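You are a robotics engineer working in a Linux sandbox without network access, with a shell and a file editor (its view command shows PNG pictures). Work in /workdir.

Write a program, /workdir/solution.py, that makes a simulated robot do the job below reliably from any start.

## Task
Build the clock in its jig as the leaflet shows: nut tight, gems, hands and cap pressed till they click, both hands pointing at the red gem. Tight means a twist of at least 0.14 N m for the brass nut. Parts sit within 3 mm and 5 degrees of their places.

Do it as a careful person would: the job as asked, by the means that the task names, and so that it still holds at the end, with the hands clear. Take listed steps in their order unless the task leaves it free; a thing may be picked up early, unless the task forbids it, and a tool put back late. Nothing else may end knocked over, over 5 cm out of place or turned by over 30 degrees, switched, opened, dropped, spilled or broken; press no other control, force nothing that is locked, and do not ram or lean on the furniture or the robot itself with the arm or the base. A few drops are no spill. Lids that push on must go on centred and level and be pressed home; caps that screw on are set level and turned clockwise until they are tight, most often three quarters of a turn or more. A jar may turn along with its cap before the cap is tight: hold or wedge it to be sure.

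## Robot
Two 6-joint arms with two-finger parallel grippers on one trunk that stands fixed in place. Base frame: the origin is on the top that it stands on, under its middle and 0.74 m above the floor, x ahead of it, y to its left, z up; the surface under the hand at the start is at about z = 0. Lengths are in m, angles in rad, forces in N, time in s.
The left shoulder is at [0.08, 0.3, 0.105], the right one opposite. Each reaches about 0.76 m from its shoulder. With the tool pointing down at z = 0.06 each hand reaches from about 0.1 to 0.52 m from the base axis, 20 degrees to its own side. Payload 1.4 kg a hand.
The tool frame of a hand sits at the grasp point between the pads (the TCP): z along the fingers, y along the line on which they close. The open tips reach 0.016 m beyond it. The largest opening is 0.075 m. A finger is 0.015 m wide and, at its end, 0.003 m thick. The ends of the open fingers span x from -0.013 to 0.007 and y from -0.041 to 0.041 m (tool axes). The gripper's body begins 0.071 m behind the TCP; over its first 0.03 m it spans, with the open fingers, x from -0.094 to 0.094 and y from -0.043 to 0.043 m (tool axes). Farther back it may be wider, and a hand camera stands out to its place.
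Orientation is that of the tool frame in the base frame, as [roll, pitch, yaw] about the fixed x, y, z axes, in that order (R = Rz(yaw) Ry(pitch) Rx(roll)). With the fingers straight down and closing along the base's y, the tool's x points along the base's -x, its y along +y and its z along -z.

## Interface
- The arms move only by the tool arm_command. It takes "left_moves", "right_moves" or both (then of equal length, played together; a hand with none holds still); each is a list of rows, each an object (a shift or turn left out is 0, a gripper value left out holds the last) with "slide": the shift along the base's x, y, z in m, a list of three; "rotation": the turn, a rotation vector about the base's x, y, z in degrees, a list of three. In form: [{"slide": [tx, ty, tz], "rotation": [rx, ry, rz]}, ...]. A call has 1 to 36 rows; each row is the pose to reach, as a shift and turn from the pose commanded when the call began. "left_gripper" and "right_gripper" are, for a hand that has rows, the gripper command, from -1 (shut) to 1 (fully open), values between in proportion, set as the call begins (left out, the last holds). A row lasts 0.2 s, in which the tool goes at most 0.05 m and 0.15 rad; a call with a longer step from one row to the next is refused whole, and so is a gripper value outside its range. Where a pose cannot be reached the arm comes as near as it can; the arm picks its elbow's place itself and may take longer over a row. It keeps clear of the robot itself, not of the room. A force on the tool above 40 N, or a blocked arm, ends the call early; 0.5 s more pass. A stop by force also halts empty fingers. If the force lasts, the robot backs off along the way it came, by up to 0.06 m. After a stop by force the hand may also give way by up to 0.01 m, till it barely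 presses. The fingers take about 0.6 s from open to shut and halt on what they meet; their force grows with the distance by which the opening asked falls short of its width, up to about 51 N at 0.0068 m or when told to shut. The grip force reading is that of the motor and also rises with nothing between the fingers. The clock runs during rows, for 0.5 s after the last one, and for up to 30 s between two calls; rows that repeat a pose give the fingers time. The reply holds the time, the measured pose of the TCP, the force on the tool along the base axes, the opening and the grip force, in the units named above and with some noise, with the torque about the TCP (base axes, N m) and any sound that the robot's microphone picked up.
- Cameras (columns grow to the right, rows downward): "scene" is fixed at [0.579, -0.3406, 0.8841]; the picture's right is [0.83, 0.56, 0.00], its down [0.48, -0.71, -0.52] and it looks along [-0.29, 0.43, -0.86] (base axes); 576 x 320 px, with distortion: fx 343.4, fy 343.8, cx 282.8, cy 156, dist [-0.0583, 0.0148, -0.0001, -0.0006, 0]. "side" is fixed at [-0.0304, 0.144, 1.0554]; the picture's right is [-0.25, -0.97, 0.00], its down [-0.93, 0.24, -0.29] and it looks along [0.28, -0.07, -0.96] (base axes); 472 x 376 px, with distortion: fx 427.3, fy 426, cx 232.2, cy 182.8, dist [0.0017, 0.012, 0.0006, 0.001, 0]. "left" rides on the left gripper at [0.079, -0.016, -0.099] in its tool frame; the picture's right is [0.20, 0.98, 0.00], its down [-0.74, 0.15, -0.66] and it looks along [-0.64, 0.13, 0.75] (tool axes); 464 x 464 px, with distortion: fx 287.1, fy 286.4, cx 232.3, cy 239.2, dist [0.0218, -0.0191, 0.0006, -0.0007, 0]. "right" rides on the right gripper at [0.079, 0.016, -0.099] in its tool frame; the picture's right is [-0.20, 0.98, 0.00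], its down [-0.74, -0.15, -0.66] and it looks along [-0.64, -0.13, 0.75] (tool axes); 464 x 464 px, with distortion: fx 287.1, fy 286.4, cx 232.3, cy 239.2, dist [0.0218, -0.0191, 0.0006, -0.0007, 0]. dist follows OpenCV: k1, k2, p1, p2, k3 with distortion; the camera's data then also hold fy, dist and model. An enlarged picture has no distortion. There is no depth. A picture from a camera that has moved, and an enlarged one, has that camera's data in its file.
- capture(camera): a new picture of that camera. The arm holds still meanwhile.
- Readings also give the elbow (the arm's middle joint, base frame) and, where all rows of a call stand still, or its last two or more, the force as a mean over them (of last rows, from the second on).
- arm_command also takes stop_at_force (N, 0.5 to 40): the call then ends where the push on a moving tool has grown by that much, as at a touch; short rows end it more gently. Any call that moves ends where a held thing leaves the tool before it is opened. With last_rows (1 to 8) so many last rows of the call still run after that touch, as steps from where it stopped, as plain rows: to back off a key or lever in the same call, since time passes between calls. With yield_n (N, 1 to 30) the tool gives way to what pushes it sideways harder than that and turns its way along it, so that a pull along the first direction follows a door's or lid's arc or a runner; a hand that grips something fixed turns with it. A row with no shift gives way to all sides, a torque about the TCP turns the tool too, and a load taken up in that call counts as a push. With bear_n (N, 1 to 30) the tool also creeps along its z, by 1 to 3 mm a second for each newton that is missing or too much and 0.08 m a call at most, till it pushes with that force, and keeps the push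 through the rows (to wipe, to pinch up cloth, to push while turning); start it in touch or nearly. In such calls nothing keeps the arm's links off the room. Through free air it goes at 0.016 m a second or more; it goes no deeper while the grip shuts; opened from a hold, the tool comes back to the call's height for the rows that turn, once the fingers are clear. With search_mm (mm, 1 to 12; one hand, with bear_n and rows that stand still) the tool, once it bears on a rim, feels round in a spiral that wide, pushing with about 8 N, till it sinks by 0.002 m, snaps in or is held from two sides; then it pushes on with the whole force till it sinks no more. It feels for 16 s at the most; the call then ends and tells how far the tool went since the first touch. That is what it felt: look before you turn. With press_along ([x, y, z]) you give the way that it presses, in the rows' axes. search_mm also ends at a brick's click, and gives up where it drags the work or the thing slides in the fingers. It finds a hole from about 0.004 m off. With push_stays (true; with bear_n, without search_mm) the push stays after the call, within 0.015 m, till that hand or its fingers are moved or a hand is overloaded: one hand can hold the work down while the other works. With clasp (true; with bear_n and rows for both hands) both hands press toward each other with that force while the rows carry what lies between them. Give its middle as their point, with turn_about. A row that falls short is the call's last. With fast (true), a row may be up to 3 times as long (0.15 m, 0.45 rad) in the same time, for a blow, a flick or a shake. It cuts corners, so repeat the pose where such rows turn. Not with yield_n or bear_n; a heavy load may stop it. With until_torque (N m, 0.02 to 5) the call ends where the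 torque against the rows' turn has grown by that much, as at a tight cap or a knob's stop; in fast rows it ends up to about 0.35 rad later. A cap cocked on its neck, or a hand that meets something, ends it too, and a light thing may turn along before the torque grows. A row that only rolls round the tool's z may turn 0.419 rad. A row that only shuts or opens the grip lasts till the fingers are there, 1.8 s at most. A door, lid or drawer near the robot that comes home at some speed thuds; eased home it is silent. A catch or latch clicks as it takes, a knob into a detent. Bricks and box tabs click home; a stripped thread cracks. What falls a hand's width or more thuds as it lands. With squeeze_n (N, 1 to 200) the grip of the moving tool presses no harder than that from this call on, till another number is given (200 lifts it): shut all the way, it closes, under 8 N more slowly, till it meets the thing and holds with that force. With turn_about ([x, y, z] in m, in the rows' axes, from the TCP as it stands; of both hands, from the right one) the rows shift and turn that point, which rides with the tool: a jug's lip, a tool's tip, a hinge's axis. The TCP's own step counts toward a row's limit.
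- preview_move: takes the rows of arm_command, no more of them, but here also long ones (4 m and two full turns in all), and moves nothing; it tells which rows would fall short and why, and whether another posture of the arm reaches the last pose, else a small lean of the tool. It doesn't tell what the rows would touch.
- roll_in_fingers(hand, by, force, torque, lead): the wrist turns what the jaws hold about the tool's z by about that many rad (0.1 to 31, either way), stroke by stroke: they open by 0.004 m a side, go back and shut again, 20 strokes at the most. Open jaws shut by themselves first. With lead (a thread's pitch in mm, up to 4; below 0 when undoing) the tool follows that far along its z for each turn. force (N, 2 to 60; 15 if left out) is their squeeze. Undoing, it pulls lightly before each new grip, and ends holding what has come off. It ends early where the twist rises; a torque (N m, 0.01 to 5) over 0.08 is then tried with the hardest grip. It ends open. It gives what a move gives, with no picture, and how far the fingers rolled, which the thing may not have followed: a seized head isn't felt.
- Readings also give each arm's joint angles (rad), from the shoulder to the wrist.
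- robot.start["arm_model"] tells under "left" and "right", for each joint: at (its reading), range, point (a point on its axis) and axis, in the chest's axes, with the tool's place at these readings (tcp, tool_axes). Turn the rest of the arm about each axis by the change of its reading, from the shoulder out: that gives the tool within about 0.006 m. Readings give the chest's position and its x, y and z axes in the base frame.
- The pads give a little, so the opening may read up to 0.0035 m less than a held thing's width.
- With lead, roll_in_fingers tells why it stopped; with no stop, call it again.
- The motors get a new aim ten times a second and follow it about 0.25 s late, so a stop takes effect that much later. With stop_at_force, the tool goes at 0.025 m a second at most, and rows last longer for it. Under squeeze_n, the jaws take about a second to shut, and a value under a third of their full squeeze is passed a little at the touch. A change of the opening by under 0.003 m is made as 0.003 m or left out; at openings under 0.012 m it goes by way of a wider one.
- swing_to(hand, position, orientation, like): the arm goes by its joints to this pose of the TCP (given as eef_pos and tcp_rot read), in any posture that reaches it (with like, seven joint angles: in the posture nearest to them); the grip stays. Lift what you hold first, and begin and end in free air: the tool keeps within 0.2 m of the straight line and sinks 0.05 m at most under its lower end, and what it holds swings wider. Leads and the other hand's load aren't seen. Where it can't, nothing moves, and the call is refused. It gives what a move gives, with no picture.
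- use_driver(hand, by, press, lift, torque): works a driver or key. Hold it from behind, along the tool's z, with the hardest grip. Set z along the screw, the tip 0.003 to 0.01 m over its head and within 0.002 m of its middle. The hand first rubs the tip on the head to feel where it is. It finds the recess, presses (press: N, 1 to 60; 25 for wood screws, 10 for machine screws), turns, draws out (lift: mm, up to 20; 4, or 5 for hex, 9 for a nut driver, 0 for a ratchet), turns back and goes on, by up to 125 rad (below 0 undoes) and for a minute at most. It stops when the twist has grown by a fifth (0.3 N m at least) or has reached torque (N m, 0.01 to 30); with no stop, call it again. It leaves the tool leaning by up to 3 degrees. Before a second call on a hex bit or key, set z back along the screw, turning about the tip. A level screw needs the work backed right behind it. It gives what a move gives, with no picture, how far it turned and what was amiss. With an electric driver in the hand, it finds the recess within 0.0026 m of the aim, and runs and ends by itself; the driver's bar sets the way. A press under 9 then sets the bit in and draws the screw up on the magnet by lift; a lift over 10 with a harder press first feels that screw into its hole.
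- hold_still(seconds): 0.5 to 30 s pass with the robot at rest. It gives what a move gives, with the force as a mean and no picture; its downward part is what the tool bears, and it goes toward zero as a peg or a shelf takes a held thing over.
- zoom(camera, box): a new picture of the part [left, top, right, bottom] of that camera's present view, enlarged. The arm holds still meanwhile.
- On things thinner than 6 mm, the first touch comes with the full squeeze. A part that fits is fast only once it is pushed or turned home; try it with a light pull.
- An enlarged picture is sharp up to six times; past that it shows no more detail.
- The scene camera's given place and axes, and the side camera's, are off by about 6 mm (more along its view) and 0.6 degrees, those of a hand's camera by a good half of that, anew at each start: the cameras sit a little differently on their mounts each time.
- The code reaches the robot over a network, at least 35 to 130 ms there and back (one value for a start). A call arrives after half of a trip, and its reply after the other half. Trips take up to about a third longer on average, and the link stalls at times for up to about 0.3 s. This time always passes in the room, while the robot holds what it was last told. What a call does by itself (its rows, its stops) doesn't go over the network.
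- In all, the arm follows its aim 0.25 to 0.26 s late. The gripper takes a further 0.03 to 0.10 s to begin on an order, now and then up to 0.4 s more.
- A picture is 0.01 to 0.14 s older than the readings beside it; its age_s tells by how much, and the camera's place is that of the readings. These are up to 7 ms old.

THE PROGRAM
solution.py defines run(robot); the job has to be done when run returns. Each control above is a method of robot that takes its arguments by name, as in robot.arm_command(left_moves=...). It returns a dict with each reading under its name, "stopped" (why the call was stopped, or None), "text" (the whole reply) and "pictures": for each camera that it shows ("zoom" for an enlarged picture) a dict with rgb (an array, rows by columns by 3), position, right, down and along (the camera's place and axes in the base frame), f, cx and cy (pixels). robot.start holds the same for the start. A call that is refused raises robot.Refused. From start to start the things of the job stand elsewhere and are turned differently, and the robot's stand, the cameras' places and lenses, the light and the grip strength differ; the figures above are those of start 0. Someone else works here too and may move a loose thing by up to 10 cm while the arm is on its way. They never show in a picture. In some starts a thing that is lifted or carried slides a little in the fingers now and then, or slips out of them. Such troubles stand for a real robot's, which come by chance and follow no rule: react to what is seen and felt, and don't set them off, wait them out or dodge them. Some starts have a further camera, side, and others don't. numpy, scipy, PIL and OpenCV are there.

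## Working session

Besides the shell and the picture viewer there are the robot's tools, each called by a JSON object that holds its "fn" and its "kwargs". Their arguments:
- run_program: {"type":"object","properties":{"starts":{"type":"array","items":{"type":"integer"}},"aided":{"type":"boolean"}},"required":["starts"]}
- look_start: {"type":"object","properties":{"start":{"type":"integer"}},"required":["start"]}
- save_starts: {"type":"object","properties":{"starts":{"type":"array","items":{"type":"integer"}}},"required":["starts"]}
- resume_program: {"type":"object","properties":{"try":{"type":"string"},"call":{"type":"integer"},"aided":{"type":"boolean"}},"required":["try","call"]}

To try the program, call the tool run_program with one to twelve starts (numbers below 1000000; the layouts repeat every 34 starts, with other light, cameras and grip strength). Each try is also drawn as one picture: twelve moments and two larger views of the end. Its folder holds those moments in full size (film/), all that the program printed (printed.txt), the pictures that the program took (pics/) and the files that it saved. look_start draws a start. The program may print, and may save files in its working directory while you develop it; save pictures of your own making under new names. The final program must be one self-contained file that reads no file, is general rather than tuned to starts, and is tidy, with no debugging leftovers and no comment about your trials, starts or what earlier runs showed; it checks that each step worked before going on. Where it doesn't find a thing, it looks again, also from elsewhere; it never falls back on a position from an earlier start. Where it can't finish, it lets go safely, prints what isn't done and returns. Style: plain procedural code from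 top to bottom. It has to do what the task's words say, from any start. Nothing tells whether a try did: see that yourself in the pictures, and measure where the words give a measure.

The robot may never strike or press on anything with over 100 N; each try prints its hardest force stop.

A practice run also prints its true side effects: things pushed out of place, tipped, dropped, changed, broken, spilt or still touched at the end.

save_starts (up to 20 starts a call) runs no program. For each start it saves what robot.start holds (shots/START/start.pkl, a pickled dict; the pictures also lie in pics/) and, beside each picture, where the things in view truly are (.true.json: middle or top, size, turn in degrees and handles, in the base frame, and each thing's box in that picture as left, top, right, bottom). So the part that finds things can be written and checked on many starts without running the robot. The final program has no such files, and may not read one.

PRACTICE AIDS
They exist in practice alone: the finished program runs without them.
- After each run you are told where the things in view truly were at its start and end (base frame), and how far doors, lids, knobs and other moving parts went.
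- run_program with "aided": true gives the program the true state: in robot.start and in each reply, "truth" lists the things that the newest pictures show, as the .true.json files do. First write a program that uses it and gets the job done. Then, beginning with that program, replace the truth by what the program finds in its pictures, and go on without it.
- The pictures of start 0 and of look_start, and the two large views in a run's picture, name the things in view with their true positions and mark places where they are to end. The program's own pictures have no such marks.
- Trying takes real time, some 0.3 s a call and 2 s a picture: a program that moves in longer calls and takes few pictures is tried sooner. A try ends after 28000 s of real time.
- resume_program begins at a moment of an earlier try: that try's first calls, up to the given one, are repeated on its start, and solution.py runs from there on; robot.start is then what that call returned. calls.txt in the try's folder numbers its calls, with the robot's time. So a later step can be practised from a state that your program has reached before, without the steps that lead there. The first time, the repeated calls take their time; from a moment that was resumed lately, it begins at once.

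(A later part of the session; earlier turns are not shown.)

```bash
cd /workdir && cp -r src src_048 && cat src/70_handle.py src/50_search.py src/35_table.py
```

```text
# ---------------------------------------------------------------- picking up and laying down

STILL = [np.zeros(6)]
holding = {hand: None for hand in HANDS}
depth_errors = {hand: [] for hand in HANDS}  # how far from its true place the camera has seen a gripped part, in the tool frame


def gap_of(hand):
    return reading[hand + "_finger_gap"]


def set_gap(hand, gap, squeeze=200):
    return command(hand, STILL * 3, gap=gap, squeeze_n=squeeze)


def press(hand, force, search=None, rows=10):
    """Bears down, with a search after feeling round for a way in."""
    options = {"search_mm": search} if search else {}
    command(hand, STILL * (4 if search else rows), bear_n=force, press_along=[0, 0, -1], **options)


def span_of(kind):
    """The middle of the part in its own frame, and how far it reaches from there."""
    corners = corners_of(kind)
    middle = (corners.min(0) + corners.max(0)) / 2
    return middle, np.linalg.norm(corners - middle, axis=1).max()


def inspect(hand, thing):
    """Takes a close look at a resting part. Returns whether it is there."""
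    (middle, span), floors = span_of(thing.kind), floor_map()
    for reach in (0.013, 0.026):
        view = close_up(hand, placed(thing.T, middle), span + reach + 0.003)
        found = examine(view, thing, reach, floors)
        twins = [twin for twin in all_but(thing) if found and twin.kind in TUMBLING and np.linalg.norm(centre(twin) - centre(found)) < 0.011]
        if found and not any(twin.fixed for twin in twins):
            log("inspect", hand, found.kind, found.T, "q", found.quality, "s", found.score, "moved", (centre(found) - centre(thing)) / MM, "sunk", found.sunk / MM)
            if not (found.kind == "gem" and thing.kind in GEMS and tilt_of(found.T) > 45 * DEG):
                thing.kind = found.kind
            trim[hand] += found.sunk
            thing.T = shifted(found.T, found.sunk * UP)
            for twin in twins:
                forget(twin)
            return True
        log("inspect failed", thing.kind, found and (found.quality, found.score))
    return False


def look_alikes(kind):
    return [kind, "gem"] if kind in TUMBLING else [kind]


def look_for(thing, within):
    """Looks round the place where a part has gone from."""
    forget(thing)
    search(look_alikes(thing.kind), centre(thing), within=within)


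def look_afresh(thing):
    """Forgets a part and its loose neighbours, and notes them anew from nearby."""
    for rest in loose(*SMALL):
        if np.linalg.norm(centre(rest) - centre(thing)) < 0.05:
            forget(rest)
    look_for(thing, 0.08)


def look_for_fallen(thing):
    fallen.update(look_alikes(thing.kind))
    look_for(thing, 0.15)


def reach_for(hand, T):
    miss = difference(T, tool(hand))
    if np.linalg.norm(miss[3:]) > 0.015 or np.linalg.norm(miss[:3]) > 12 * DEG:
        park(partner(hand))
        travel(hand, T, holding[hand])
    settle(hand, T, 4 * MM, 4 * MM)


def shut_on(hand, kind, doubt):
    """Shuts gently, so that a part that is met badly doesn't shoot off, and then with the part's squeeze. Returns whether it is gripped."""
    hardest = GRIPS[kind][2]
    for squeeze in sorted({7, hardest}):
        set_gap(hand, 0.0, squeeze)
        log("gap", kind, squeeze, gap_of(hand) / MM)
        if not (-3.8 if squeeze == hardest else -2.4) * MM - doubt / 3 < gap_of(hand) - width_of(kind) < 1.5 * MM + doubt:
            return False
    return True


def come_down(hand, T):
    """Takes the fingers down round a part. Tips that meet the floor when they are nearly there rest on it lightly."""
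    settle(hand, shifted(T, 0.012 * UP), 2 * MM, 5 * MM)
    try:
        return settle(hand, T, 1.6 * MM, 0.9 * MM)
    except Trouble:
        if np.linalg.norm((tool(hand) - T)[:3, 3]) > 4 * MM:
            raise
    press(hand, 1)
    return True


def lift(held):
    """Lifts the part. Where it comes off a post and the board doesn't stay behind, it is put back and False is returned."""
    hand, start, slack = held.hand, tool(held.hand), [1 * DEG, 1 * DEG, 4 * DEG, 4 * MM, 4 * MM, 1 * MM]
    on_post = held.thing.T[2, 3] > POST_TOP - 2 * MM and any(lies_on(board, held.thing) for board in all_of("board"))
    before = fit([take(hand)], SHAPES["board"], the("board").T, slack, 8 * MM) if on_post else None
    rise(hand, HOVER)
    if on_post and before.quality > 0.6 and fit([take(hand)], SHAPES["board"], before.T, slack, 4 * MM).quality < 0.6 * before.quality:
        log("BOARD came along", before.quality)
        settle(hand, shifted(start, 5 * MM * UP), 1.5 * MM, 2 * MM)
        press(hand, 2)
        let_go(held, HOVER)
        return False
    return True


def pick_up(thing, pick, step):
    """Grips and lifts the part. Returns how it is held, or None where it isn't as it was thought to be."""
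    kind = thing.kind
    for _ in range(4):
        hand = pick.hand
        log("plan", kind, thing.T, hand, pick.T, "lean", pick.lean / DEG, "direct", pick.direct, "rough", pick.rough, pick.total, "gap", pick.gap / MM)
        if opening[hand] != pick.gap:
            set_gap(hand, pick.gap)
        reach_for(hand, shifted(pick.T, hover(kind) * UP))
        if not inspect(hand, thing):
            false_sightings.append(centre(thing))
            look_for(thing, 0.12)
            return None
        if centre(thing)[2] < POST_TOP and not any(lies_on(tray, thing) for tray in all_of("tray")):
            view = take(hand)
            check_plates(view, thing)
            find_small([view])
            log("things", len(things))
        better = plan(thing, step)
        if thing.kind != kind or better is None:
            return None
        vars(pick).update(vars(better))
        miss = difference(shifted(pick.T, hover(kind) * UP), tool(hand))
        if pick.hand == hand and np.linalg.norm(miss[3:]) < 9 * MM and np.linalg.norm(miss[:3]) < 12 * DEG:
            break
    else:
        return None
    if opening[hand] != pick.gap:
        set_gap(hand, pick.gap)
    arrived = come_down(hand, pick.T)
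    if arrived and pick.higher == ON_FLOOR:
        press(hand, 2)
    log("arrived", arrived, dm(difference(pick.T, tool(hand))))
    if not (arrived and shut_on(hand, kind, 2.5 * MM * pick.rough)):
        set_gap(hand, pick.gap)
        rise(hand, hover(kind))
        return None
    inside = inverse(tool(hand)) @ thing.T
    squared = turn_onto(inside[:3, 2], inside[:3, 2] * [1, pick.rough, 1]) @ inside[:3, :3]
    holding[hand] = Record(hand=hand, thing=thing, pick=pick, direct=pick.direct, slid=False, error=np.median(depth_errors[hand] or [np.zeros(3)], axis=0),
                           inside=by_waist(kind, squared, placed(inside, waist(kind)) * [1, 0, 1]))
    if lift(holding[hand]):
        check_grip(holding[hand])
    return holding[hand]


def still_held(held):
    """The movement may also hang by the thinner parts of its shaft."""
    return gap_of(held.hand) > (0.5 * MM if held.thing.kind == "movement" else width_of(held.thing.kind) - 4.5 * MM)


def check_grip(held):
    """Looks how the part sits in the fingers now. Returns how clearly that shows, from 0 to 1."""
    hand, kind = held.hand, held.thing.kind
    if not still_held(held):
        raise Trouble(f"the {kind} slipped out of the fingers")
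    if kind == "movement" and gap_of(hand) < 5.5 * MM and not held.slid:
        held.inside, held.direct, held.slid = held.inside @ pose(None, -0.02 * UP), False, True
        raise Trouble("the movement has slid down in the fingers")
    middle, span = span_of(kind)
    view = close_up(hand, placed(tool(hand) @ held.inside, middle), span + 0.008)
    expected = view.tool @ by_waist(kind, held.inside[:3, :3], (placed(held.inside, waist(kind)) + held.error) * [1, 0, 1])
    slack = [1 * DEG, 3 * DEG, 5 * DEG if kind in POINTED else 1 * DEG, 1.5 * MM, 0.15 * MM, 2 * MM]
    found = fit_small(view, kind, expected, slack, 1.2 * MM, view.tool[:3, :3])
    if "hand" in kind:
        turned = [fit_small(view, kind, found.T @ level((0, 0, 0), yaw * DEG), slack, 1.2 * MM, view.tool[:3, :3]) for yaw in (-9, -4.5, 4.5, 9)]
        found = max([found] + turned, key=lambda found: found.quality)
    if found.quality < 0.5 or np.linalg.norm(centre(found) - placed(expected, waist(kind))) > 1.5 * MM:
        starts = [by_waist(kind, turn(view.tool[:3, 1] * tip * DEG) @ expected[:3, :3], placed(expected, waist(kind)) + view.tool[:3, :3] @ [x * MM, 0, z * MM])
                  for tip, x, z in ((0, -2.5, 0), (0, 2.5, 0), (0, 0, 2.5), (0, 0, -2.5), (-10, 0, 0), (10, 0, 0), (-22, 0, 0), (22, 0, 0))]
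        starts += [T for _, T in overlay(view, kind, [expected] + starts[4:], 6 * MM)[:2]]
        others = [fit_small(view, kind, T, slack, 1.5 * MM, view.tool[:3, :3], expected) for T in starts]
        found = max([found] + others, key=lambda found: found.quality + 0.2 * found.score - 12 * np.linalg.norm(centre(found) - placed(expected, waist(kind))))
    log("in hand", kind, "q", found.quality, "s", found.score, dm(difference(inverse(view.tool) @ found.T, held.inside)), placed(inverse(view.tool) @ found.T, waist(kind)) / MM)
    if found.quality > 0.35:
        held.inside = shifted(inverse(view.tool) @ found.T, -held.error)
    held.thing.T = view.tool @ held.inside
    return found.quality


def let_go(held, height):
    held.thing.T = tool(held.hand) @ held.inside
    holding[held.hand] = None
    set_gap(held.hand, open_gap(held.thing.kind))
    rise(held.hand, height)


def lay_down(held):
    """Sets the part down gently on a free spot, or else where it came from."""
    hand, thing = held.hand, held.thing
    room = room_around(all_but(thing))
    ways = (way_to_lay(hand, thing.kind, held.inside, free_spots(thing), room, 0.02, fall * MM) for fall in (0, 3, 7))
    way = next(filter(None, ways), held.pick)
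    log("lay", way.T, way.T @ held.inside)
    thing.laid += 1
    reach_for(hand, shifted(way.T, HOVER * UP))
    check_grip(held)
    settle(hand, shifted(way.T, 6 * MM * UP), 2.5 * MM, 2 * MM)
    press(hand, 2)
    log("laid", dm(difference(tool(hand), way.T)), tool(hand) @ held.inside, reading[hand + "_contact_force"])
    let_go(held, hover(thing.kind))
    if not inspect(hand, thing):
        look_for(thing, 0.12)


def find_another(kinds):
    """Searches the table. Where that shows nothing, the part may have been taken for something else, so it starts afresh."""
    near = the("base").T[:3, 3] + [-0.12, -0.05, 0]
    if search(kinds, near, surveyed if "movement" in kinds else ()):
        return
    fallen.update(kinds)
    for _ in range(2):
        false_sightings.clear()
        things[:] = [thing for thing in things if thing.fixed or thing.kind not in SMALL]
        if search(kinds, near, spacing=0.26):
            return
    raise Missing(f"no {kinds[0]} was found")


def fetch(kind, step):
    """Finds a part of this kind and takes it so that it can go straight to a seat, laying it over if need be."""
    kinds = look_alikes(kind)
    for _ in range(10):
        if not loose(*kinds):
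            find_another(kinds)
        if min(centre(thing)[0] for thing in loose(*kinds)) < NEAR_BODY + 0.02:
            for hand in HANDS:
                park(hand)
        plans = [(pick, thing) for thing in loose(*kinds) if (pick := plan(thing, step))]
        if not plans:
            false_sightings.append(centre(loose(*kinds)[0]))
            look_afresh(loose(*kinds)[0])
            continue
        pick, thing = min(plans, key=lambda entry: entry[0].total + 5 * (entry[1].kind != kind))
        try:
            held = pick_up(thing, pick, step)
        finally:
            if not any(holding.values()):
                failed_picks.append(pick)
        if held and held.direct:
            return held
        if held:
            lay_down(held)
    raise Trouble(f"the {kind} could not be gripped")


def recover(keep):
    """After a mishap: lifts the hands, lays down what they hold unless it is to be kept, and looks for what fell."""
    for hand in HANDS:
        held = holding[hand]
        if held and not still_held(held):
            holding[hand], held.thing.T = None, tool(hand) @ held.inside
            set_gap(hand, open_gap(held.thing.kind))
        if tool(hand)[2, 3] < 0.11:
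            rise(hand, 0.03)
            check_plates(take(hand))
        if held and not holding[hand]:
            look_for_fallen(held.thing)
        elif held and not (keep and held.direct):
            lay_down(held)


# ---------------------------------------------------------------- looking round

surveyed = []


def look_from_above(hand, point, aside=0.0):
    """A view of the point, or None where the arm doesn't get to one."""
    T = viewpoint(hand, point, room_around(things), aside=aside)
    if T is None:
        return None
    try:
        park(partner(hand))
        travel(hand, T)
    except Trouble as trouble:
        print(f"looking round: {trouble}")
        log("TROUBLE", "looking", trouble)
        rise(hand, 0.03)
        return None
    return take(hand)


def lies_on(plate, thing):
    return np.all(np.abs(placed(inverse(plate.T), centre(thing))[:2]) < corners_of(plate.kind).max(0)[:2])


def check_plates(view, fresh=None):
    """Takes the places of the tray and the board anew, for they slide. What lies on them moves along, but for a part just seen."""
    for plate in loose(*PLATES):
        shape = SHAPES[plate.kind]
        if (plate.T[:3, 3] - view.eye) @ view.T[:3, 2] < 0.02 or share_in_sight(view, shape, plate.T) < 0.25:
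            continue
        found = fit([view], shape, plate.T, [0.5 * DEG, 0.5 * DEG, 2 * DEG, 5 * MM, 5 * MM, 2 * MM], 7 * MM)
        pushed = refind(view, plate.kind, plate.T, LEVEL, 0.03)
        found = pushed if pushed and pushed.quality > found.quality + 0.15 else found
        log("plate", plate.kind, found is pushed, found.quality, dm(difference(found.T, plate.T)))
        if found.quality > 0.55:
            change = flat_at(found.T, 0) @ inverse(plate.T)
            for thing in [thing for thing in loose(*SMALL) if thing is not fresh and lies_on(plate, thing)] + [plate]:
                thing.T = change @ thing.T


def search(kinds, near, seen=(), within=1.0, spacing=0.31):
    """Looks over the table, nearest to a point first, till one more thing of these kinds is noted."""
    spots, floors = [0.28, the("base").T[1, 3], 0] + grid([0.24, 0.44, 0], 0.04), floor_map()
    spots[:, 2] = height_at(floors, spots)
    spots = spots[(spots[:, 2] < 0.05) & (np.linalg.norm((spots - near)[:, :2], axis=1) < within)]
    views, known = list(seen), len(loose(*kinds))
    while len(loose(*kinds)) == known:
        for view in views:
            sight = spots - view.eye
            well_seen = in_sight(view, spots, 8 * MM) & (np.linalg.norm(sight, axis=1) < spacing) & (unit(sight) @ view.T[:3, 2] > 0.8)
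            spots = spots[~well_seen | hidden(floors, view.eye, spots + 4 * MM * UP)]
        if not len(spots):
            return False
        spots = spots[np.argsort(np.linalg.norm((spots - near)[:, :2], axis=1))]
        spot, spots = spots[0], spots[1:]
        hand = min(HANDS, key=lambda hand: abs(np.linalg.norm(spot - ARM_BASE[hand]) - 0.25))
        views = list(filter(None, [look_from_above(hand, spot)]))
        for view in views:
            check_plates(view)
        for kind in set(kinds) & set(LARGE):
            find_large(views, kind, LEVEL)
        find_small(views, set(kinds) & fallen)
        log("search", kinds, spot / MM, len(views), [(thing.kind, where(thing.T)) for thing in loose(*kinds)])
    return True


def survey():
    """Calibrates both arms and their cameras, and notes where everything lies."""
    for hand in HANDS:
        mount_given[hand] = inverse(read_pose[hand]) @ camera_pose(robot.start["pictures"][hand])
        first = view_of(hand, robot.start["pictures"][hand])
        lenses[hand] = Record(K=first.K, dist=first.dist, size=np.array(first.rgb.shape[1::-1]))
        follow(hand, [shifted(tool(hand), [-0.03, 0, 0.15 - tool(hand)[2, 3]])], gap=FULL_GAP)
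    views = []
    for hand, bearings in (("right", (-10, 30, 70)), ("left", (-70, -30, 10, 50))):
        for bearing in np.array(bearings) * DEG:
            travel(hand, pose(hand_turn(bearing, 3 * DEG), placed(level(ARM_BASE[hand], bearing), [0.21, 0, 0.175])))
            views.append(take(hand))
        own = views[-len(bearings):]
        learn_colour_cast(own)
        find_fingers([refreshed(view) for view in own])
        if hand == "right":
            park(hand)
    for kind in ("base", "tray", "dial"):
        find_large([refreshed(view) for view in views], kind, ROUGH)
    base = the("base").T[:3, 3]
    # Only points to aim the cameras at: what the sweep did not show is first looked for beside the jig, then searched for everywhere.
    dial = the("dial").T[:3, 3] if all_of("dial") else base + [0.04, 0.27, 0.03]
    tray = the("tray").T[:3, 3] + TRAY_TOP * UP if all_of("tray") else base + [-0.04, -0.23, 0]
    board = base + [0.12, -0.24, BOARD_TOP]
    for hand, point, aside in (("left", dial, 50), ("left", dial, -40), ("left", base + BASE_TOP * UP, 50), ("left", base + BASE_TOP * UP, -50),
                               ("left", tray, 0), ("left", board, 0), ("right", base + BASE_TOP * UP, 0), ("right", tray, -50),
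                               ("right", tray, 50), ("right", board, 0), ("right", board + [-0.09, -0.13, 0], 0)):
        views += filter(None, [look_from_above(hand, point, aside * DEG)])
    take_bearings(views, (0.03, 6 * MM))
    for seen_from_afar in all_of("tray"):
        forget(seen_from_afar)
    for kind in ("dial", "tray", "board"):
        if not all_of(kind):
            find_large(views[7:], kind, LEVEL)
    take_bearings(views, (3 * MM,))
    for kind, near in (("dial", dial), ("tray", tray), ("board", board)):
        if not all_of(kind):
            search([kind], near)
    the("base").fixed = True
    find_small(views)
    log("survey", [(thing.kind, where(thing.T)) for thing in things])
    surveyed.extend(views)


# ---------------------------------------------------------------- what lies on the table, as a map of heights

MAP_CORNER, MAP_CELLS = np.array([-0.2, -0.9]), (1100, 1800)
POSTS = [(-32, 81), (-32, 31), (-32, -19), (-32, -69), (28, 86), (28, -14)]
ROBOT_FEET = [lathe(None, (52, 0), (52, 30)), lathe(None, (35, 0), (35, 400)), prism(None, oblong(-190, -15, -90, 90), 0, 400),
              *[piece for y in (300, -300) for piece in (prism(None, oblong(20, 100, y - 102, y + 102), 0, 5), lathe(None, (48, 0), (48, 400), at=(60, y)))]]
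# What stands with a thing without being part of its shape. The leaflet leans behind the jig, the lantern kit stands to its right.
AROUND = {
    "base": [prism(None, oblong(-12, 12, -117, 117), 0, 3), *[lathe(None, (5, 3), (5, 6), at=(0, y)) for y in (-107, 107)],
             *[prism(None, oblong(195 + 0.3 * z, 400, -190, 290), 0, z + 10) for z in range(0, 300, 10)],
             *[prism(None, oblong(near, 400, -900, side), 0, top) for near, side, top in ((-80, -437, 18), (-70, -451, 135), (110, -451, 175))]],
    "board": [lathe(None, (6, 8), (6, 18), at=at) for at in POSTS],
}

things = []


def all_of(kind):
    return [thing for thing in things if thing.kind == kind]


def loose(*kinds):
    return [thing for thing in things if thing.kind in kinds and not thing.fixed]


def all_but(thing):
    return [rest for rest in things if rest is not thing]


def the(kind):
    if not all_of(kind):
        raise Trouble(f"the {kind} was not found")
    return all_of(kind)[0]


def note(kind, T):
    things.append(Record(kind=kind, T=T, fixed=False, laid=0))
    return things[-1]


def forget(thing):
    things[:] = all_but(thing)


def cells(points):
    return np.clip(np.round((np.asarray(points)[..., :2] - MAP_CORNER) / MM), 0, np.array(MAP_CELLS) - 1).astype(np.int32)


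def height_map(among, widen=0.0):
    """The greatest height over each square mm, with every outline widened."""
    bodies = [piece.points for piece in ROBOT_FEET] + [
        placed(thing.T, piece.points) for thing in among for piece in SHAPES[thing.kind] + AROUND.get(thing.kind, []) if piece.planes is not None]
    heights = np.zeros(MAP_CELLS, np.float32)
    for points in sorted(bodies, key=lambda points: points[:, 2].max()):
        outline = cv2.convexHull(cells(points)[:, ::-1].copy())
        cv2.fillConvexPoly(heights, outline, points[:, 2].max())
        if widen:
            cv2.polylines(heights, [outline], True, points[:, 2].max(), int(2 * widen / MM))
    return heights


def height_at(heights, points):
    at = cells(points)
    return heights[at[..., 0], at[..., 1]]


def hidden(heights, eye, points):
    """Which of the points have something in front of them."""
    lines = points + np.arange(0.008, 0.13, 0.004)[:, None, None] * unit(eye - points)
    return np.any(lines[..., 2] < height_at(heights, lines), axis=0)
```

```bash
cd /workdir && cat src/60_plan.py src/90_job.py src/16_parts.py; cat lg.sh; ls runs | tail -8
```

```text
# ---------------------------------------------------------------- choosing grasps

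# Width between the pads, and how high over the part's underside the finger tips end, in mm; the squeeze in N.
GRIPS = {"movement": (8, 19, 200), "rubber washer": (23.3, -2.5, 7), "steel washer": (22, -2.5, 20), "nut": (22, 1, 200),
         "hour hand": (14, 3, 200), "minute hand": (14, 2.8, 200), "cap": (13, 2.6, 200), **dict.fromkeys(GEMS, (16, 2.3, 200))}
HOVER, NEAR_BODY = 0.022, 0.22
ON_FLOOR = 3  # mm higher than that for a washer that lies flat: the tips then rest on its floor, and must be level to hold it
BLADE_IN_SIGHT = {"left": 5, "right": -5}  # degrees from straight ahead at which the camera sees a blade between the fingers

failed_picks = []


def width_of(kind):
    return GRIPS[kind][0] * MM


def hover(kind):
    """How far over its grasp the fingers are clear of the part."""
    return HOVER + 0.018 * (kind == "movement")


def open_gap(kind, spare=9):
    return width_of(kind) + (spare + 5 * (kind == "movement")) * MM


def grasp(kind, azimuth, lean, higher):
    """A pose of the tool in the part's frame."""
    R = hand_turn(azimuth, lean)
    across, depth = 0.0, 3.5 * MM
    if abs(lean) < 38 * DEG:
        across = np.clip(8 * np.sin(lean), -3, 3) * MM
        depth = (waist(kind)[2] - GRIPS[kind][1] * MM - (6.25 * MM - abs(across)) * abs(np.sin(lean))) / np.cos(lean)
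    return pose(R, waist(kind) - R @ [0.25 * MM + across, 0, 0.016 - depth + higher])


def strain(hand, T, rise, margin, care=7):
    """How awkward it is to hold T and to rise from it; infinite where the joints have less than margin left.

    care: how much it counts that the arm gets unsteady when it is stretched.
    """
    (q, low), (_, high) = joints_for(hand, T), joints_for(hand, shifted(T, rise * UP))
    room = min(low, high)
    stretched, cramped = np.linalg.norm((T[:3, 3] - ARM_BASE[hand])[:2]) - 0.44, 0.2 - np.linalg.norm(from_foot(T))
    return np.inf if room < margin else 2 * max(0.3 - room, 0) + 0.06 * abs(q[5]) + 0.15 * abs(q[4]) + care * max(stretched, 0) + 12 * max(cramped, 0)


def ways_to_pick(thing, room, rough):
    """Yields the grasps that can be reached, the easiest first. Rough ones take a tilted part as if it stood upright."""
    kind, T = thing.kind, thing.T
    if kind not in POINTED:
        T = pose(turn(UP * np.arctan2(T[1, 2], T[0, 2])) @ turn([0, tilt_of(T), 0]), T[:3, 3])
    frame = by_waist(kind, np.eye(3), centre(thing) - 3 * MM * UP) if rough else T
    heights = (0, 1, 2, 4, 5) if rough else (-2.5, 0, 1, 2, ON_FLOOR) if "washer" in kind else (0, 1, 2)
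    failed = [pick for pick in failed_picks if np.linalg.norm(pick.T[:3, 3] - centre(thing)) < 0.03]
    ways = []
    for azimuth in (-15, -5, 5, 15, 165, 180, 195) if "hand" in kind else range(0, 360, 15):
        for lean in range(-180, 180, 5):
            R = frame[:3, :3] @ hand_turn(azimuth * DEG, lean * DEG)
            if R[2, 2] < -np.cos(41 * DEG) and abs(R[2, 1]) < 0.2:
                G = frame @ grasp(kind, azimuth * DEG, lean * DEG, 0)
                for hand in HANDS:
                    cost = strain(hand, G, hover(kind), 0.06) + abs(lean) * DEG + 0.3 * tilt_of(-R) + 3 * abs(R[2, 1])
                    cost += 2 * hidden(room.fine, (G @ mount(hand))[:3, 3] + HOVER * UP, centre(thing)[None])[0]
                    if "hand" in kind:
                        cost += abs(lean) * DEG + 1.5 * abs(np.sin((azimuth + BLADE_IN_SIGHT[hand]) * DEG))
                    if np.linalg.norm((tool(hand) - G)[:3, 3]) < 0.05:
                        cost += 0.4 * np.linalg.norm(difference(tool(hand), G)[:3]) - 0.4
                    cost += sum(0.2 + 0.4 * (np.linalg.norm(difference(pick.T, G)[:3]) < 0.5) for pick in failed if pick.hand == hand)
                    ways += [(cost + max(0.4 * higher, 0.1 * higher) + 0.25 * abs(lean) * (higher == ON_FLOOR) + 0.04 * (15 - spare),
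                              hand, azimuth, lean, higher, spare) for higher in heights for spare in (15, 9, 6) if cost < np.inf]
    for cost, hand, azimuth, lean, higher, spare in sorted(ways):
        G, gap = frame @ grasp(kind, azimuth * DEG, lean * DEG, higher * MM), open_gap(kind, spare + 2 * rough)
        if fits(room, G, gap):
            yield Record(cost=cost, hand=hand, T=G, gap=gap, inside=inverse(G) @ T, lean=lean * DEG, rough=rough, higher=higher,
                         key=(hand, lean, azimuth * (rough or kind in POINTED)))


def way_to_set(hand, kind, inside, step, room, margin):
    """The easiest pose of the tool that puts the held part in one of the step's free seats, or None."""
    if tilt_of(-inside) > 38 * DEG:
        return None
    ways = []
    for seat in step.seats:
        for spin in [0] if kind in POINTED else range(0, 360, 10):
            spun = seat @ level((0, 0, 0), spin * DEG)
            T = step.host.T @ spun @ inverse(inside)
            ways.append(Record(cost=strain(hand, T, step.entry + 0.012, margin, 10 if kind in GEMS else 20), seat=seat, spun=spun, T=T))
    for way in sorted(ways, key=lambda way: way.cost):
        if way.cost < np.inf and fits(room, shifted(way.T, (step.drop + 4 * MM) * UP), open_gap(kind)):
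            return way
    return None


def free_spots(thing):
    """Free places that both arms reach, each with a cost.

    Gems and the cap go between the holes of the tray if they can. So does the steel washer, which hardly shows on the table.
    """
    def ranked(spots, margin):
        spots = spots[height_at(height_map(all_but(thing), margin), spots) < spots[:, 2] + MM]
        left, right = (np.linalg.norm(spots - ARM_BASE[hand], axis=1) for hand in HANDS)
        crowded = height_at(height_map(all_but(thing), 0.024), spots) > spots[:, 2] + MM
        chosen = []
        for spot in spots[np.argsort(np.maximum(left, right - 0.04) + np.maximum(0.18 - spots[:, 0], 0) + 0.04 * crowded)]:
            if len(chosen) < 6 and all(np.linalg.norm(spot - rest) > 0.035 for rest in chosen):
                chosen.append(spot)
        return [(0.05 * ((rank - thing.laid) % len(chosen)), spot) for rank, spot in enumerate(chosen)]

    on_table = ranked([0.29, 0.0, 0] + grid([0.15, 0.3, 0], 0.01), 0.04)
    if thing.kind not in TUMBLING + ("steel washer",) or not all_of("tray"):
        return on_table
    spots = [(x * MM, y * MM, 0) for x in (-20, 20) for y in (-40, 0, 40)] if thing.kind in TUMBLING else grid([0.04, 0.06, 0], 0.01)
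    return ranked(placed(the("tray").T, spots + TRAY_TOP * UP), 0.012) + [(cost + 6, spot) for cost, spot in on_table[:2]]


def way_to_lay(hand, kind, inside, spots, room, margin, fall=0.0):
    """A pose of the tool that lays the held part down in a way in which it rests, as upright as can be and handy for the left arm.

    fall: how far the part may have to drop where the finger tips meet the floor first.
    """
    ways = []
    for lean in np.arange(-45, 46, 1.5) * DEG:
        leaned = hand_turn(0, lean) @ inside[:3, :3]
        tilt = tilt_of(leaned)
        unrest = np.abs(tilt - np.array(SMALL[kind] if kind in TUMBLING else [0, 180]) * DEG).min()
        for cost, spot in spots if unrest < (4 if kind in GEMS else 55 if "washer" in kind else 30) * DEG else ():
            for heading in bearing_of(hand, spot) + np.arange(-105, 106, 15) * DEG:
                R = turn(UP * heading) @ leaned
                ahead = yaw_of(R) if kind in POINTED else np.arctan2(-R[1, 2], -R[0, 2])
                unhandy = abs(wrap(ahead - bearing_of("left", spot))) * (0.6 if kind in POINTED else 0.3 * np.sin(tilt))
                ways.append((cost + 2 * tilt + 4 * unrest + 0.3 * abs(lean) + unhandy, spot, R))
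    best = None
    for cost, spot, R in sorted(ways, key=lambda way: way[0]):
        if best and cost > best.cost:
            break
        T = by_waist(kind, R, spot * [1, 1, 0] + UP * waist_height(kind, R, spot[2], spot)) @ inverse(inside)
        cost += strain(hand, T, HOVER, margin)
        if cost < (best.cost if best else np.inf) and height_at(room.fine, placed(T @ inside, corners_of(kind))).max() < spot[2] + MM:
            if fits(room, shifted(T, (fall + (3 if "washer" in kind else 1) * MM) * UP), open_gap(kind)):
                best = Record(cost=cost, T=T)
    return best


def is_allowed(hand, T):
    """Asks whether the robot would let the hand come down to T, where that is near its body."""
    if T[0, 3] > NEAR_BODY:
        return True
    if np.linalg.norm((tool(partner(hand)) - T)[:3, 3]) < 0.1:
        return False
    T = shifted(T, -3 * MM * unit(from_foot(T)))
    steps = [difference(as_read(hand, at), read_pose[hand]) for at in way_to(hand, shifted(T, HOVER * UP), None, 0.3) + [T]]
    for before, step in zip(steps, steps[1:]):
        if np.linalg.norm((step - before)[:3]) > np.pi:  # a turn of more than half a circle has to go on the same way round
            step[:3] -= 2 * np.pi * unit(step[:3])
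    answer = call("preview_move", **{hand + "_moves": as_rows(steps)})["text"]
    log("preview", hand, T, answer[:200])
    return "would meet" not in answer and "no clear posture" not in answer


def best_pick(thing, step, room, rough):
    """A grasp that takes the part straight to a seat, else one that lays it down handier, else None."""
    picks, best, endings, asked = [], None, {}, {}

    def allowed(pick):
        way = (pick.hand, *pick.T[:3, :3].round(2).flat)
        if way not in asked:
            asked[way] = is_allowed(pick.hand, pick.T)
        return asked[way]

    for pick in ways_to_pick(thing, room, rough):
        if best and pick.cost > best.total:
            break
        picks.append(pick)
        if abs(pick.lean) < 33 * DEG and thing.kind != "gem" and not rough:
            if pick.key not in endings:
                endings[pick.key] = way_to_set(pick.hand, thing.kind, pick.inside, step, room, 0.08)
            pick.total, pick.direct = pick.cost + (endings[pick.key].cost if endings[pick.key] else np.inf), True
            if pick.total < (best.total if best else np.inf) and allowed(pick):
                best = pick
    if best and best.total < 1.6:
        return best
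    spots, tried = free_spots(thing), set()
    for pick in picks:
        if pick.key not in tried and len(tried) < 8 and allowed(pick):
            tried.add(pick.key)
            laying = way_to_lay(pick.hand, thing.kind, pick.inside, spots, room, 0.06)
            total = 1.0 + rough + 2 * ("washer" in thing.kind) + 0.5 * (pick.cost + laying.cost) if laying else np.inf
            if total < (best.total if best else np.inf):
                best = Record(**{**vars(pick), "total": total, "direct": False})
    return best


def plan(thing, step):
    """The best grasp, asking less of it and of the room round the hand where there is none."""
    for margin in (10 * MM, 3 * MM):
        room = room_around(all_but(thing), margin)
        pick = best_pick(thing, step, room, False) or thing.kind in TUMBLING and best_pick(thing, step, room, True)
        if pick:
            return pick
    return None


# ---------------------------------------------------------------- the job

GEM_HOURS = {"red gem": (12,), "blue gem": (3, 6, 9), "green gem": (1, 4, 7, 10), "pink gem": (2, 5, 8, 11)}
JOB = ["movement", "rubber washer", "dial", "steel washer", "nut",
       *[kind for kind, hours in GEM_HOURS.items() for _ in hours], "hour hand", "minute hand", "cap"]
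# On what a part goes, how it is lowered and checked, and in mm: how high its seat is on that, how far over the seat it enters, and is let go.
SEATS = {
    "movement": ("base", lower_movement, movement_is_in, 20, 20, 0),
    "rubber washer": ("base", lower_washer, washer_is_down, 36, 39, 21),
    "steel washer": ("dial", lower_washer, washer_is_down, 4, 31, 13),
    "nut": ("dial", lower_nut, nut_is_on, 6, 29, 6),
    **dict.fromkeys(GEM_HOURS, ("dial", press_in, has_clicked, 4, 4, 0)),
    "hour hand": ("dial", press_in, points_at_twelve, 14, 20.5, 0),
    "minute hand": ("dial", press_in, points_at_twelve, 22, 12.5, 0),
    "cap": ("dial", press_in, has_clicked, 30, 4.5, 0),
}


def step_for(kind):
    host, lower, is_home, height, entry, drop = SEATS[kind]
    places = [turn(-UP * hour * np.pi / 6) @ [GEM_RING, 0, 0] for hour in GEM_HOURS[kind]] if kind in GEM_HOURS else [np.zeros(3)]
    seats = [level(place + height * MM * UP) for place in places]
    taken = [thing.T[:3, 3] for thing in all_of(kind) if thing.fixed]
    seats = [seat for seat in seats if all(np.linalg.norm((the(host).T @ seat)[:3, 3] - place) > 0.01 for place in taken)]
    return Record(host=the(host), seats=seats, entry=entry * MM, drop=drop * MM, lower=lower, is_home=is_home)


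def do(item):
    if item == "dial":
        fit_dial()
    else:
        install(item, step_for(item))
    if item == "nut":
        checkpoint("nut on")
        tighten_nut()


def clear_hands():
    """Lays down what is still held, at the last try right where the hand is, and takes both hands away from the clock."""
    for hand in sorted(HANDS, key=lambda hand: (holding[hand] is None, hand == "left")):
        for tries_left in (2, 1, 0):
            try:
                if holding[hand] and not tries_left:
                    press(hand, 2, rows=30)
                    let_go(holding[hand], HOVER)
                if tool(hand)[2, 3] < 0.1:
                    rise(hand, 0.04)
                if holding[hand] and still_held(holding[hand]):
                    lay_down(holding[hand])
                park(hand)
                break
            except Trouble as trouble:
                print(f"{hand} hand: {trouble}")


def run(given):
    global robot
    robot = given
    take_readings(robot.start)
    left_to_do = list(JOB)
    try:
        survey()
        checkpoint("survey")
        while left_to_do:
            do(left_to_do[0])
            checkpoint(left_to_do[0])
            left_to_do.pop(0)
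    except Exception as trouble:  # whatever has gone wrong, the hands are still to be cleared
        print(f"Stopped: {trouble}.")
        log("STOPPED", trouble)
    clear_hands()
    print("Not done: " + ", ".join(flaws + left_to_do) if flaws + left_to_do else "The clock is built.")

def gripper_shape(gap):
    """The two finger tips, the two finger roots and the body, in the tool frame."""
    def section(z, x0, x1, y0, y1):
        return [(x, gap / 2 / MM + y, z) for x in (x0, x1) for y in (y0, y1)]
    knee = section(-11.3, -28, 7, 0.65, 7.7)
    parts = (section(16, -6, 6.5, 0, 3) + knee, knee + section(-58, 7.5, 7.6, 3.9, 27) + section(-35, -53.6, -53, 3.4, 13) + section(-58, -53.6, -53, 3.4, 13))
    return [solid("black", np.array(part) * [1, side, 1]) for part in parts for side in (1, -1)] + [prism(None, oblong(-94, 8, -72, 72), -100, -56)]


def gem_shape(colour):
    return [lathe("brass", (1.3, -4), (2.5, -2), (2.4, 0)), lathe("brass", (7.4, 0), (8, 0.6), (8, 8)),
            lathe(colour, (7.5, 8), (6.5, 10.7), (4, 13.2))]


def hand_shape(colour, bore, *half_blade):
    return [lathe(colour, (7, 0), (7, 8)), prism(colour, [*half_blade, *[(x, -y) for x, y in half_blade]], 1.3, 3.2), spot(None, bore, 8)]


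BASE_TOP, TRAY_TOP, BOARD_TOP, POST_TOP, PEDESTAL_TOP = np.array([40, 12, 8, 18, 30]) * MM
GEM_RING, PEG_RADIUS, DIAL_RADIUS = np.array([76, 50, 95]) * MM
TRAY_HOLES = [(x, y, 12) for x in (-40, 0, 40) for y in (-60, -20, 20, 60)]
HALF_POCKET = [(24.5, 27.5), (8, 27.5), (8, 47.7), (-20, 47.7), (-20, 27.5), (-36.6, 27.5)]

SHAPES = {
    "base": [prism("pine", oblong(-94, 94, -94, 94), 4, 14), prism("oak", oblong(-75, 75, -75, 75, 12), 14, 39.3),
             mark(None, oblong(-75, 75, -75, 75, 12), 40), mark(None, HALF_POCKET + [(x, -y) for x, y in HALF_POCKET[::-1]], 39.5),
             lathe("brass", (2.2, 40), (2.2, 43), (1.2, 44.5), at=(50, 0)),
             *[prism(None, oblong(76, 91.6, -38, 38) @ turn(UP * k * np.pi / 2)[:2, :2], 14, 25) for k in range(4)]],
    "tray": [prism("pine", oblong(-60, 60, -80, 80, 4), 0, 12), *[spot(None, 2.8, z, (x, y)) for x, y, z in TRAY_HOLES]],
    "board": [prism("pine", oblong(-56, 56, -111, 111), 0, 8)],
    "movement": [prism(None, oblong(-36, 24, -27, 27, 2.6), 0, 16), mark("label", oblong(-32.2, -20, -23.1, 23.1), 16.1),
                 lathe("brass", (4, 16), (4, 33), (3, 34)), lathe("steel", (2.5, 34), (2.5, 41.3), (1.8, 42)), lathe("steel", (1.25, 42), (1.25, 54.5))],
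    "dial": [lathe(None, (95, 0), (95, 3.8)), mosaic("white", lambda r, a: r < 87.3, 4), mosaic("navy", lambda r, a: r < 64.4, 4),
             mosaic("yellow", lambda r, a: r < 47 + 10.5 * np.abs(np.sin(6 * a)) ** 1.5, 4),
             mosaic("orange", lambda r, a: r < 29.75 + 11.25 * np.abs(np.cos(6 * a)) ** 0.7, 4), mosaic("brown", lambda r, a: r < 19.4, 4)],
    "rubber washer": [lathe("rubber", (12, 0), (12, 4)), spot(None, 4.6, 4)],
    "steel washer": [lathe(None, (11.1, 0), (11.1, 1.8)), spot("steel", 11.1, 2), spot(None, 4.85, 2)],
    "nut": [lathe("brass", (10.3, 0), (10.9, 0.6), (10.9, 7.4), (10.3, 8)), spot(None, 4.85, 8)],
    "hour hand": hand_shape("black", 3.4, (6, 2.6), (27.7, 5.7), (42.5, 0.1)),
    "minute hand": hand_shape("pale", 1.3, (6, 2.6), (41, 4), (62.5, 0.1)),
    "cap": [lathe("brass", (6.4, 0), (6.4, 8)), spot(None, 6.4, 8), lathe("purple", (5.8, 8), (5, 10.2), (3.1, 12.3))],
    **{colour + " gem": gem_shape(colour) for colour in ("red", "blue", "green", "pink")},
    "gem": gem_shape("jewel"),
    "pedestal": [lathe(None, (46, 0), (46, 30))],
}
#!/bin/bash
# lg.sh run from to [width]: log lines between two call numbers
awk -v a=$2 -v b=$3 '{n=substr($1,2)+0; if(n>=a&&n<=b) print}' runs/$1/log.txt | grep -v "{.stops so far.: .[^{]*N.}$" | sed "s/; the commanded pose is now the measured one//g; s/, 'stopped in row [0-9]* ([a-z]* hand)': '[^']*'//; s/'press_along': \[0, 0, -1\]//; s/, /,/g" | cut -c1-${4:-170}
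046_start158
046_start159
046_start160
046_start161
048_start152
048_start154
048_start158
048_start159
```

```bash
cd /workdir && for s in 152 154 158 159; do echo == $s; grep -n "INJECT\|ring at\|TROUBLE\|lies rubber\|pressed on top\|in hand rubber\|STOPPED" runs/048_start$s/log.txt | cut -c1-200 | head -24; done; ls runs/048_start159 | head -20; ls runs/048_start159/pics | wc -l
```

```text
== 152
29:[79 186s] in hand rubber washer q 0.75 s 0.87 r[0.2, 0.4, 0.1] s[-0.8, 0.1, 0.1] [2.8, 0.1, 11.9]
31:[83 195s] in hand rubber washer q 0.73 s 0.87 r[0.0, -0.2, 0.0] s[0.0, -0.0, -0.0] [2.8, 0.1, 11.8]
33:[83 195s] INJECT aim
40:[93 212s] in hand rubber washer q 0.25 s 0.63 r[-1.6, -9.2, -0.2] s[0.4, -0.1, 0.8] [-1.1, -0.1, 12.6]
41:[93 212s] ring at [0.9, -0.4, 20.4] 0.24
42:[93 212s] TROUBLE in set_in the rubber washer does not go over the shaft True
43:[93 212s] TROUBLE rubber washer the rubber washer does not go over the shaft
46:[98 223s] in hand rubber washer q 0.27 s 0.74 r[-1.4, -15.4, -0.1] s[-1.3, -0.5, 7.0] [-2.6, -0.4, 18.8]
59:[121 256s] in hand rubber washer q 0.8 s 0.75 r[1.2, -6.5, 0.1] s[-0.7, 0.3, 1.5] [-0.3, 0.3, 16.1]
61:[125 265s] in hand rubber washer q 0.78 s 0.77 r[0.4, 1.3, -0.0] s[-0.0, 0.0, 0.1] [-0.4, 0.4, 16.2]
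64:[129 269s] in hand rubber washer q 0.76 s 0.7 r[-0.1, 0.1, -0.4] s[-0.1, 0.0, 0.0] [-0.5, 0.4, 16.2]
71:[136 280s] in hand rubber washer q 0.77 s 0.86 r[-1.1, 3.7, 0.2] s[0.8, -0.2, -1.1] [0.2, 0.1, 15.1]
72:[136 280s] ring at [0.2, 1.2, 22.6] 3.9
74:[140 283s] lies rubber washer (0.4 -0.0 2.0 y3.4 t1.3) 0.79 0.72
111:[207 408s] ring at [0.7, 0.2, 13.1] 0.46
114:[217 421s] pressed on top [0.1, 0.1, 3.0] [-2.4, 0.5, 4.3]
143:[272 509s] ring at [-0.4, 0.6, 13.0] 0.61
261:[480 1336s] TROUBLE cap stopped in row 7 (right hand): the held thing left the tool; the commanded pose is now the measured one
== 154
54:[104 231s] in hand rubber washer q 0.59 s 0.4 r[0.5, 0.3, 0.2] s[1.2, 0.2, 0.2] [2.0, 0.2, 10.7]
56:[108 240s] in hand rubber washer q 0.75 s 0.79 r[-0.1, -1.6, 0.3] s[0.6, -0.2, -0.9] [2.7, 0.1, 9.8]
58:[108 240s] INJECT aim
66:[121 260s] in hand rubber washer q 0.6 s 0.77 r[1.5, -34.4, -0.3] s[1.3, -0.0, -2.6] [0.4, 0.1, 7.6]
67:[121 260s] ring at [3.1, 2.4, 22.4] 33.83
68:[121 260s] TROUBLE in set_in the rubber washer does not go over the shaft True
69:[121 260s] TROUBLE rubber washer the rubber washer does not go over the shaft
72:[125 270s] in hand rubber washer q 0.79 s 0.79 r[-1.4, -15.7, -1.6] s[1.2, 0.0, -2.6] [2.0, 0.1, 5.4]
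84:[147 302s] in hand rubber washer q 0.67 s 0.44 r[0.8, -6.6, 0.5] s[-0.6, 0.2, 1.3] [-0.2, 0.3, 16.2]
86:[150 311s] in hand rubber washer q 0.48 s 0.02 r[0.2, -0.2, -0.0] s[-0.1, 0.1, -0.1] [-0.3, 0.4, 16.1]
89:[153 314s] in hand rubber washer q 0.69 s 0.49 r[0.9, 1.8, -0.2] s[-0.0, -0.0, 0.4] [-0.5, 0.4, 16.4]
96:[160 326s] in hand rubber washer q 0.73 s 0.77 r[-2.1, 3.3, -0.4] s[0.9, -0.1, -1.1] [0.3, 0.1, 15.3]
97:[160 326s] ring at [-0.6, 0.2, 22.9] 3.49
99:[164 329s] lies rubber washer (-0.6 0.5 2.1 y-1.2 t1.1) 0.76 0.68
136:[228 440s] ring at [-0.1, -0.4, 12.9] 0.33
155:[255 473s] ring at [-0.9, -0.2, 14.0] 0.49
== 158
52:[119 246s] in hand rubber washer q 0.75 s 0.84 r[0.1, -0.3, 0.2] s[-1.3, 0.1, 0.4] [-0.7, 0.1, 10.4]
54:[123 255s] in hand rubber washer q 0.73 s 0.83 r[0.0, -0.6, 0.4] s[-0.1, -0.0, 0.2] [-0.8, 0.1, 10.5]
56:[123 255s] INJECT aim
64:[136 280s] in hand rubber washer q 0.66 s 0.83 r[-2.7, -27.9, -0.8] s[2.9, 0.0, -3.7] [-1.6, 0.1, 6.9]
65:[136 280s] ring at [-4.1, 3.6, 22.7] 27.22
66:[136 280s] TROUBLE in set_in the rubber washer does not go over the shaft True
67:[136 280s] TROUBLE rubber washer the rubber washer does not go over the shaft
70:[141 293s] in hand rubber washer q 0.73 s 0.64 r[0.6, -27.9, 0.6] s[0.6, -0.1, -2.5] [-0.2, 0.0, 4.9]
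83:[162 327s] in hand rubber washer q 0.7 s 0.61 r[1.2, -6.7, 0.1] s[-2.1, 0.2, 2.1] [-2.5, 0.2, 16.7]
85:[165 336s] in hand rubber washer q 0.71 s 0.71 r[0.9, 0.4, 0.5] s[-0.1, 0.2, 0.1] [-2.6, 0.4, 16.8]
88:[168 339s] in hand rubber washer q 0.75 s 0.7 r[0.6, -0.2, 0.3] s[-0.1, -0.0, 0.1] [-2.7, 0.4, 16.9]
95:[175 353s] in hand rubber washer q 0.68 s 0.84 r[-6.4, -4.6, -1.5] s[-0.9, 0.2, -7.2] [-3.5, 0.3, 9.8]
96:[175 353s] ring at [0.5, 1.4, 29.2] 7.24
98:[179 356s] lies rubber washer (-0.4 0.0 1.9 y4.0 t16.8) 0.19 -0.75
99:[187 364s] pressed on top [-2.5, -0.3, 2.9] [-1.0, -1.4, 5.0]
101:[192 369s] lies rubber washer (0.4 0.4 2.5 y0.2 t30.1) 0.2 -0.78
104:[194 374s] TROUBLE rubber washer the rubber washer is not home
109:[204 387s] in hand rubber washer q 0.68 s 0.8 r[1.6, -6.1, 0.6] s[-2.1, 0.0, 4.3] [-2.8, 0.1, 16.7]
111:[207 398s] in hand rubber washer q 0.74 s 0.81 r[2.4, 0.1, 0.0] s[-0.6, 0.1, 0.9] [-3.5, 0.3, 17.6]
118:[214 409s] in hand rubber washer q 0.83 s 0.88 r[-2.8, 5.2, -0.8] s[1.0, -0.2, -1.4] [-2.6, 0.0, 16.1]
119:[214 409s] ring at [0.1, -0.7, 21.7] 5.37
121:[218 412s] lies rubber washer (0.2 -0.2 1.4 y-1.0 t1.2) 0.83 0.82
159:[293 547s] ring at [0.0, -0.7, 12.4] 1.07
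178:[322 579s] ring at [0.9, -0.9, 15.4] 0.07
== 159
40:[88 209s] in hand rubber washer q 0.7 s 0.66 r[-0.2, -0.4, 0.6] s[-0.9, 0.1, 0.3] [-0.5, 0.1, 7.0]
42:[92 218s] in hand rubber washer q 0.81 s 0.75 r[-0.2, 0.4, 0.1] s[0.0, 0.0, -0.0] [-0.5, 0.1, 7.0]
44:[92 218s] INJECT aim
50:[99 230s] in hand rubber washer q 0.65 s 0.73 r[-6.2, 12.9, 1.2] s[2.2, 0.4, -2.6] [-3.4, 0.3, 4.4]
51:[99 230s] ring at [0.1, 2.5, 23.2] 13.85
53:[103 233s] lies rubber washer (-0.8 -0.4 4.5 y-6.3 t29.7) 0.21 -0.7
54:[108 237s] pressed on top [-0.0, -1.2, 3.9] [-0.1, 0.0, 0.9]
56:[113 241s] lies rubber washer (-0.4 -1.0 3.3 y-2.5 t26.9) 0.18 -0.71
75:[133 274s] TROUBLE rubber washer the rubber washer is not home
364:[551 1221s] STOPPED no rubber washer was found
calls.txt
film.png
log.txt
printed.txt
rec.pkl
solution.py
state_43.pkl
state_77.pkl
0ls: cannot access 'runs/048_start159/pics': No such file or directory
```

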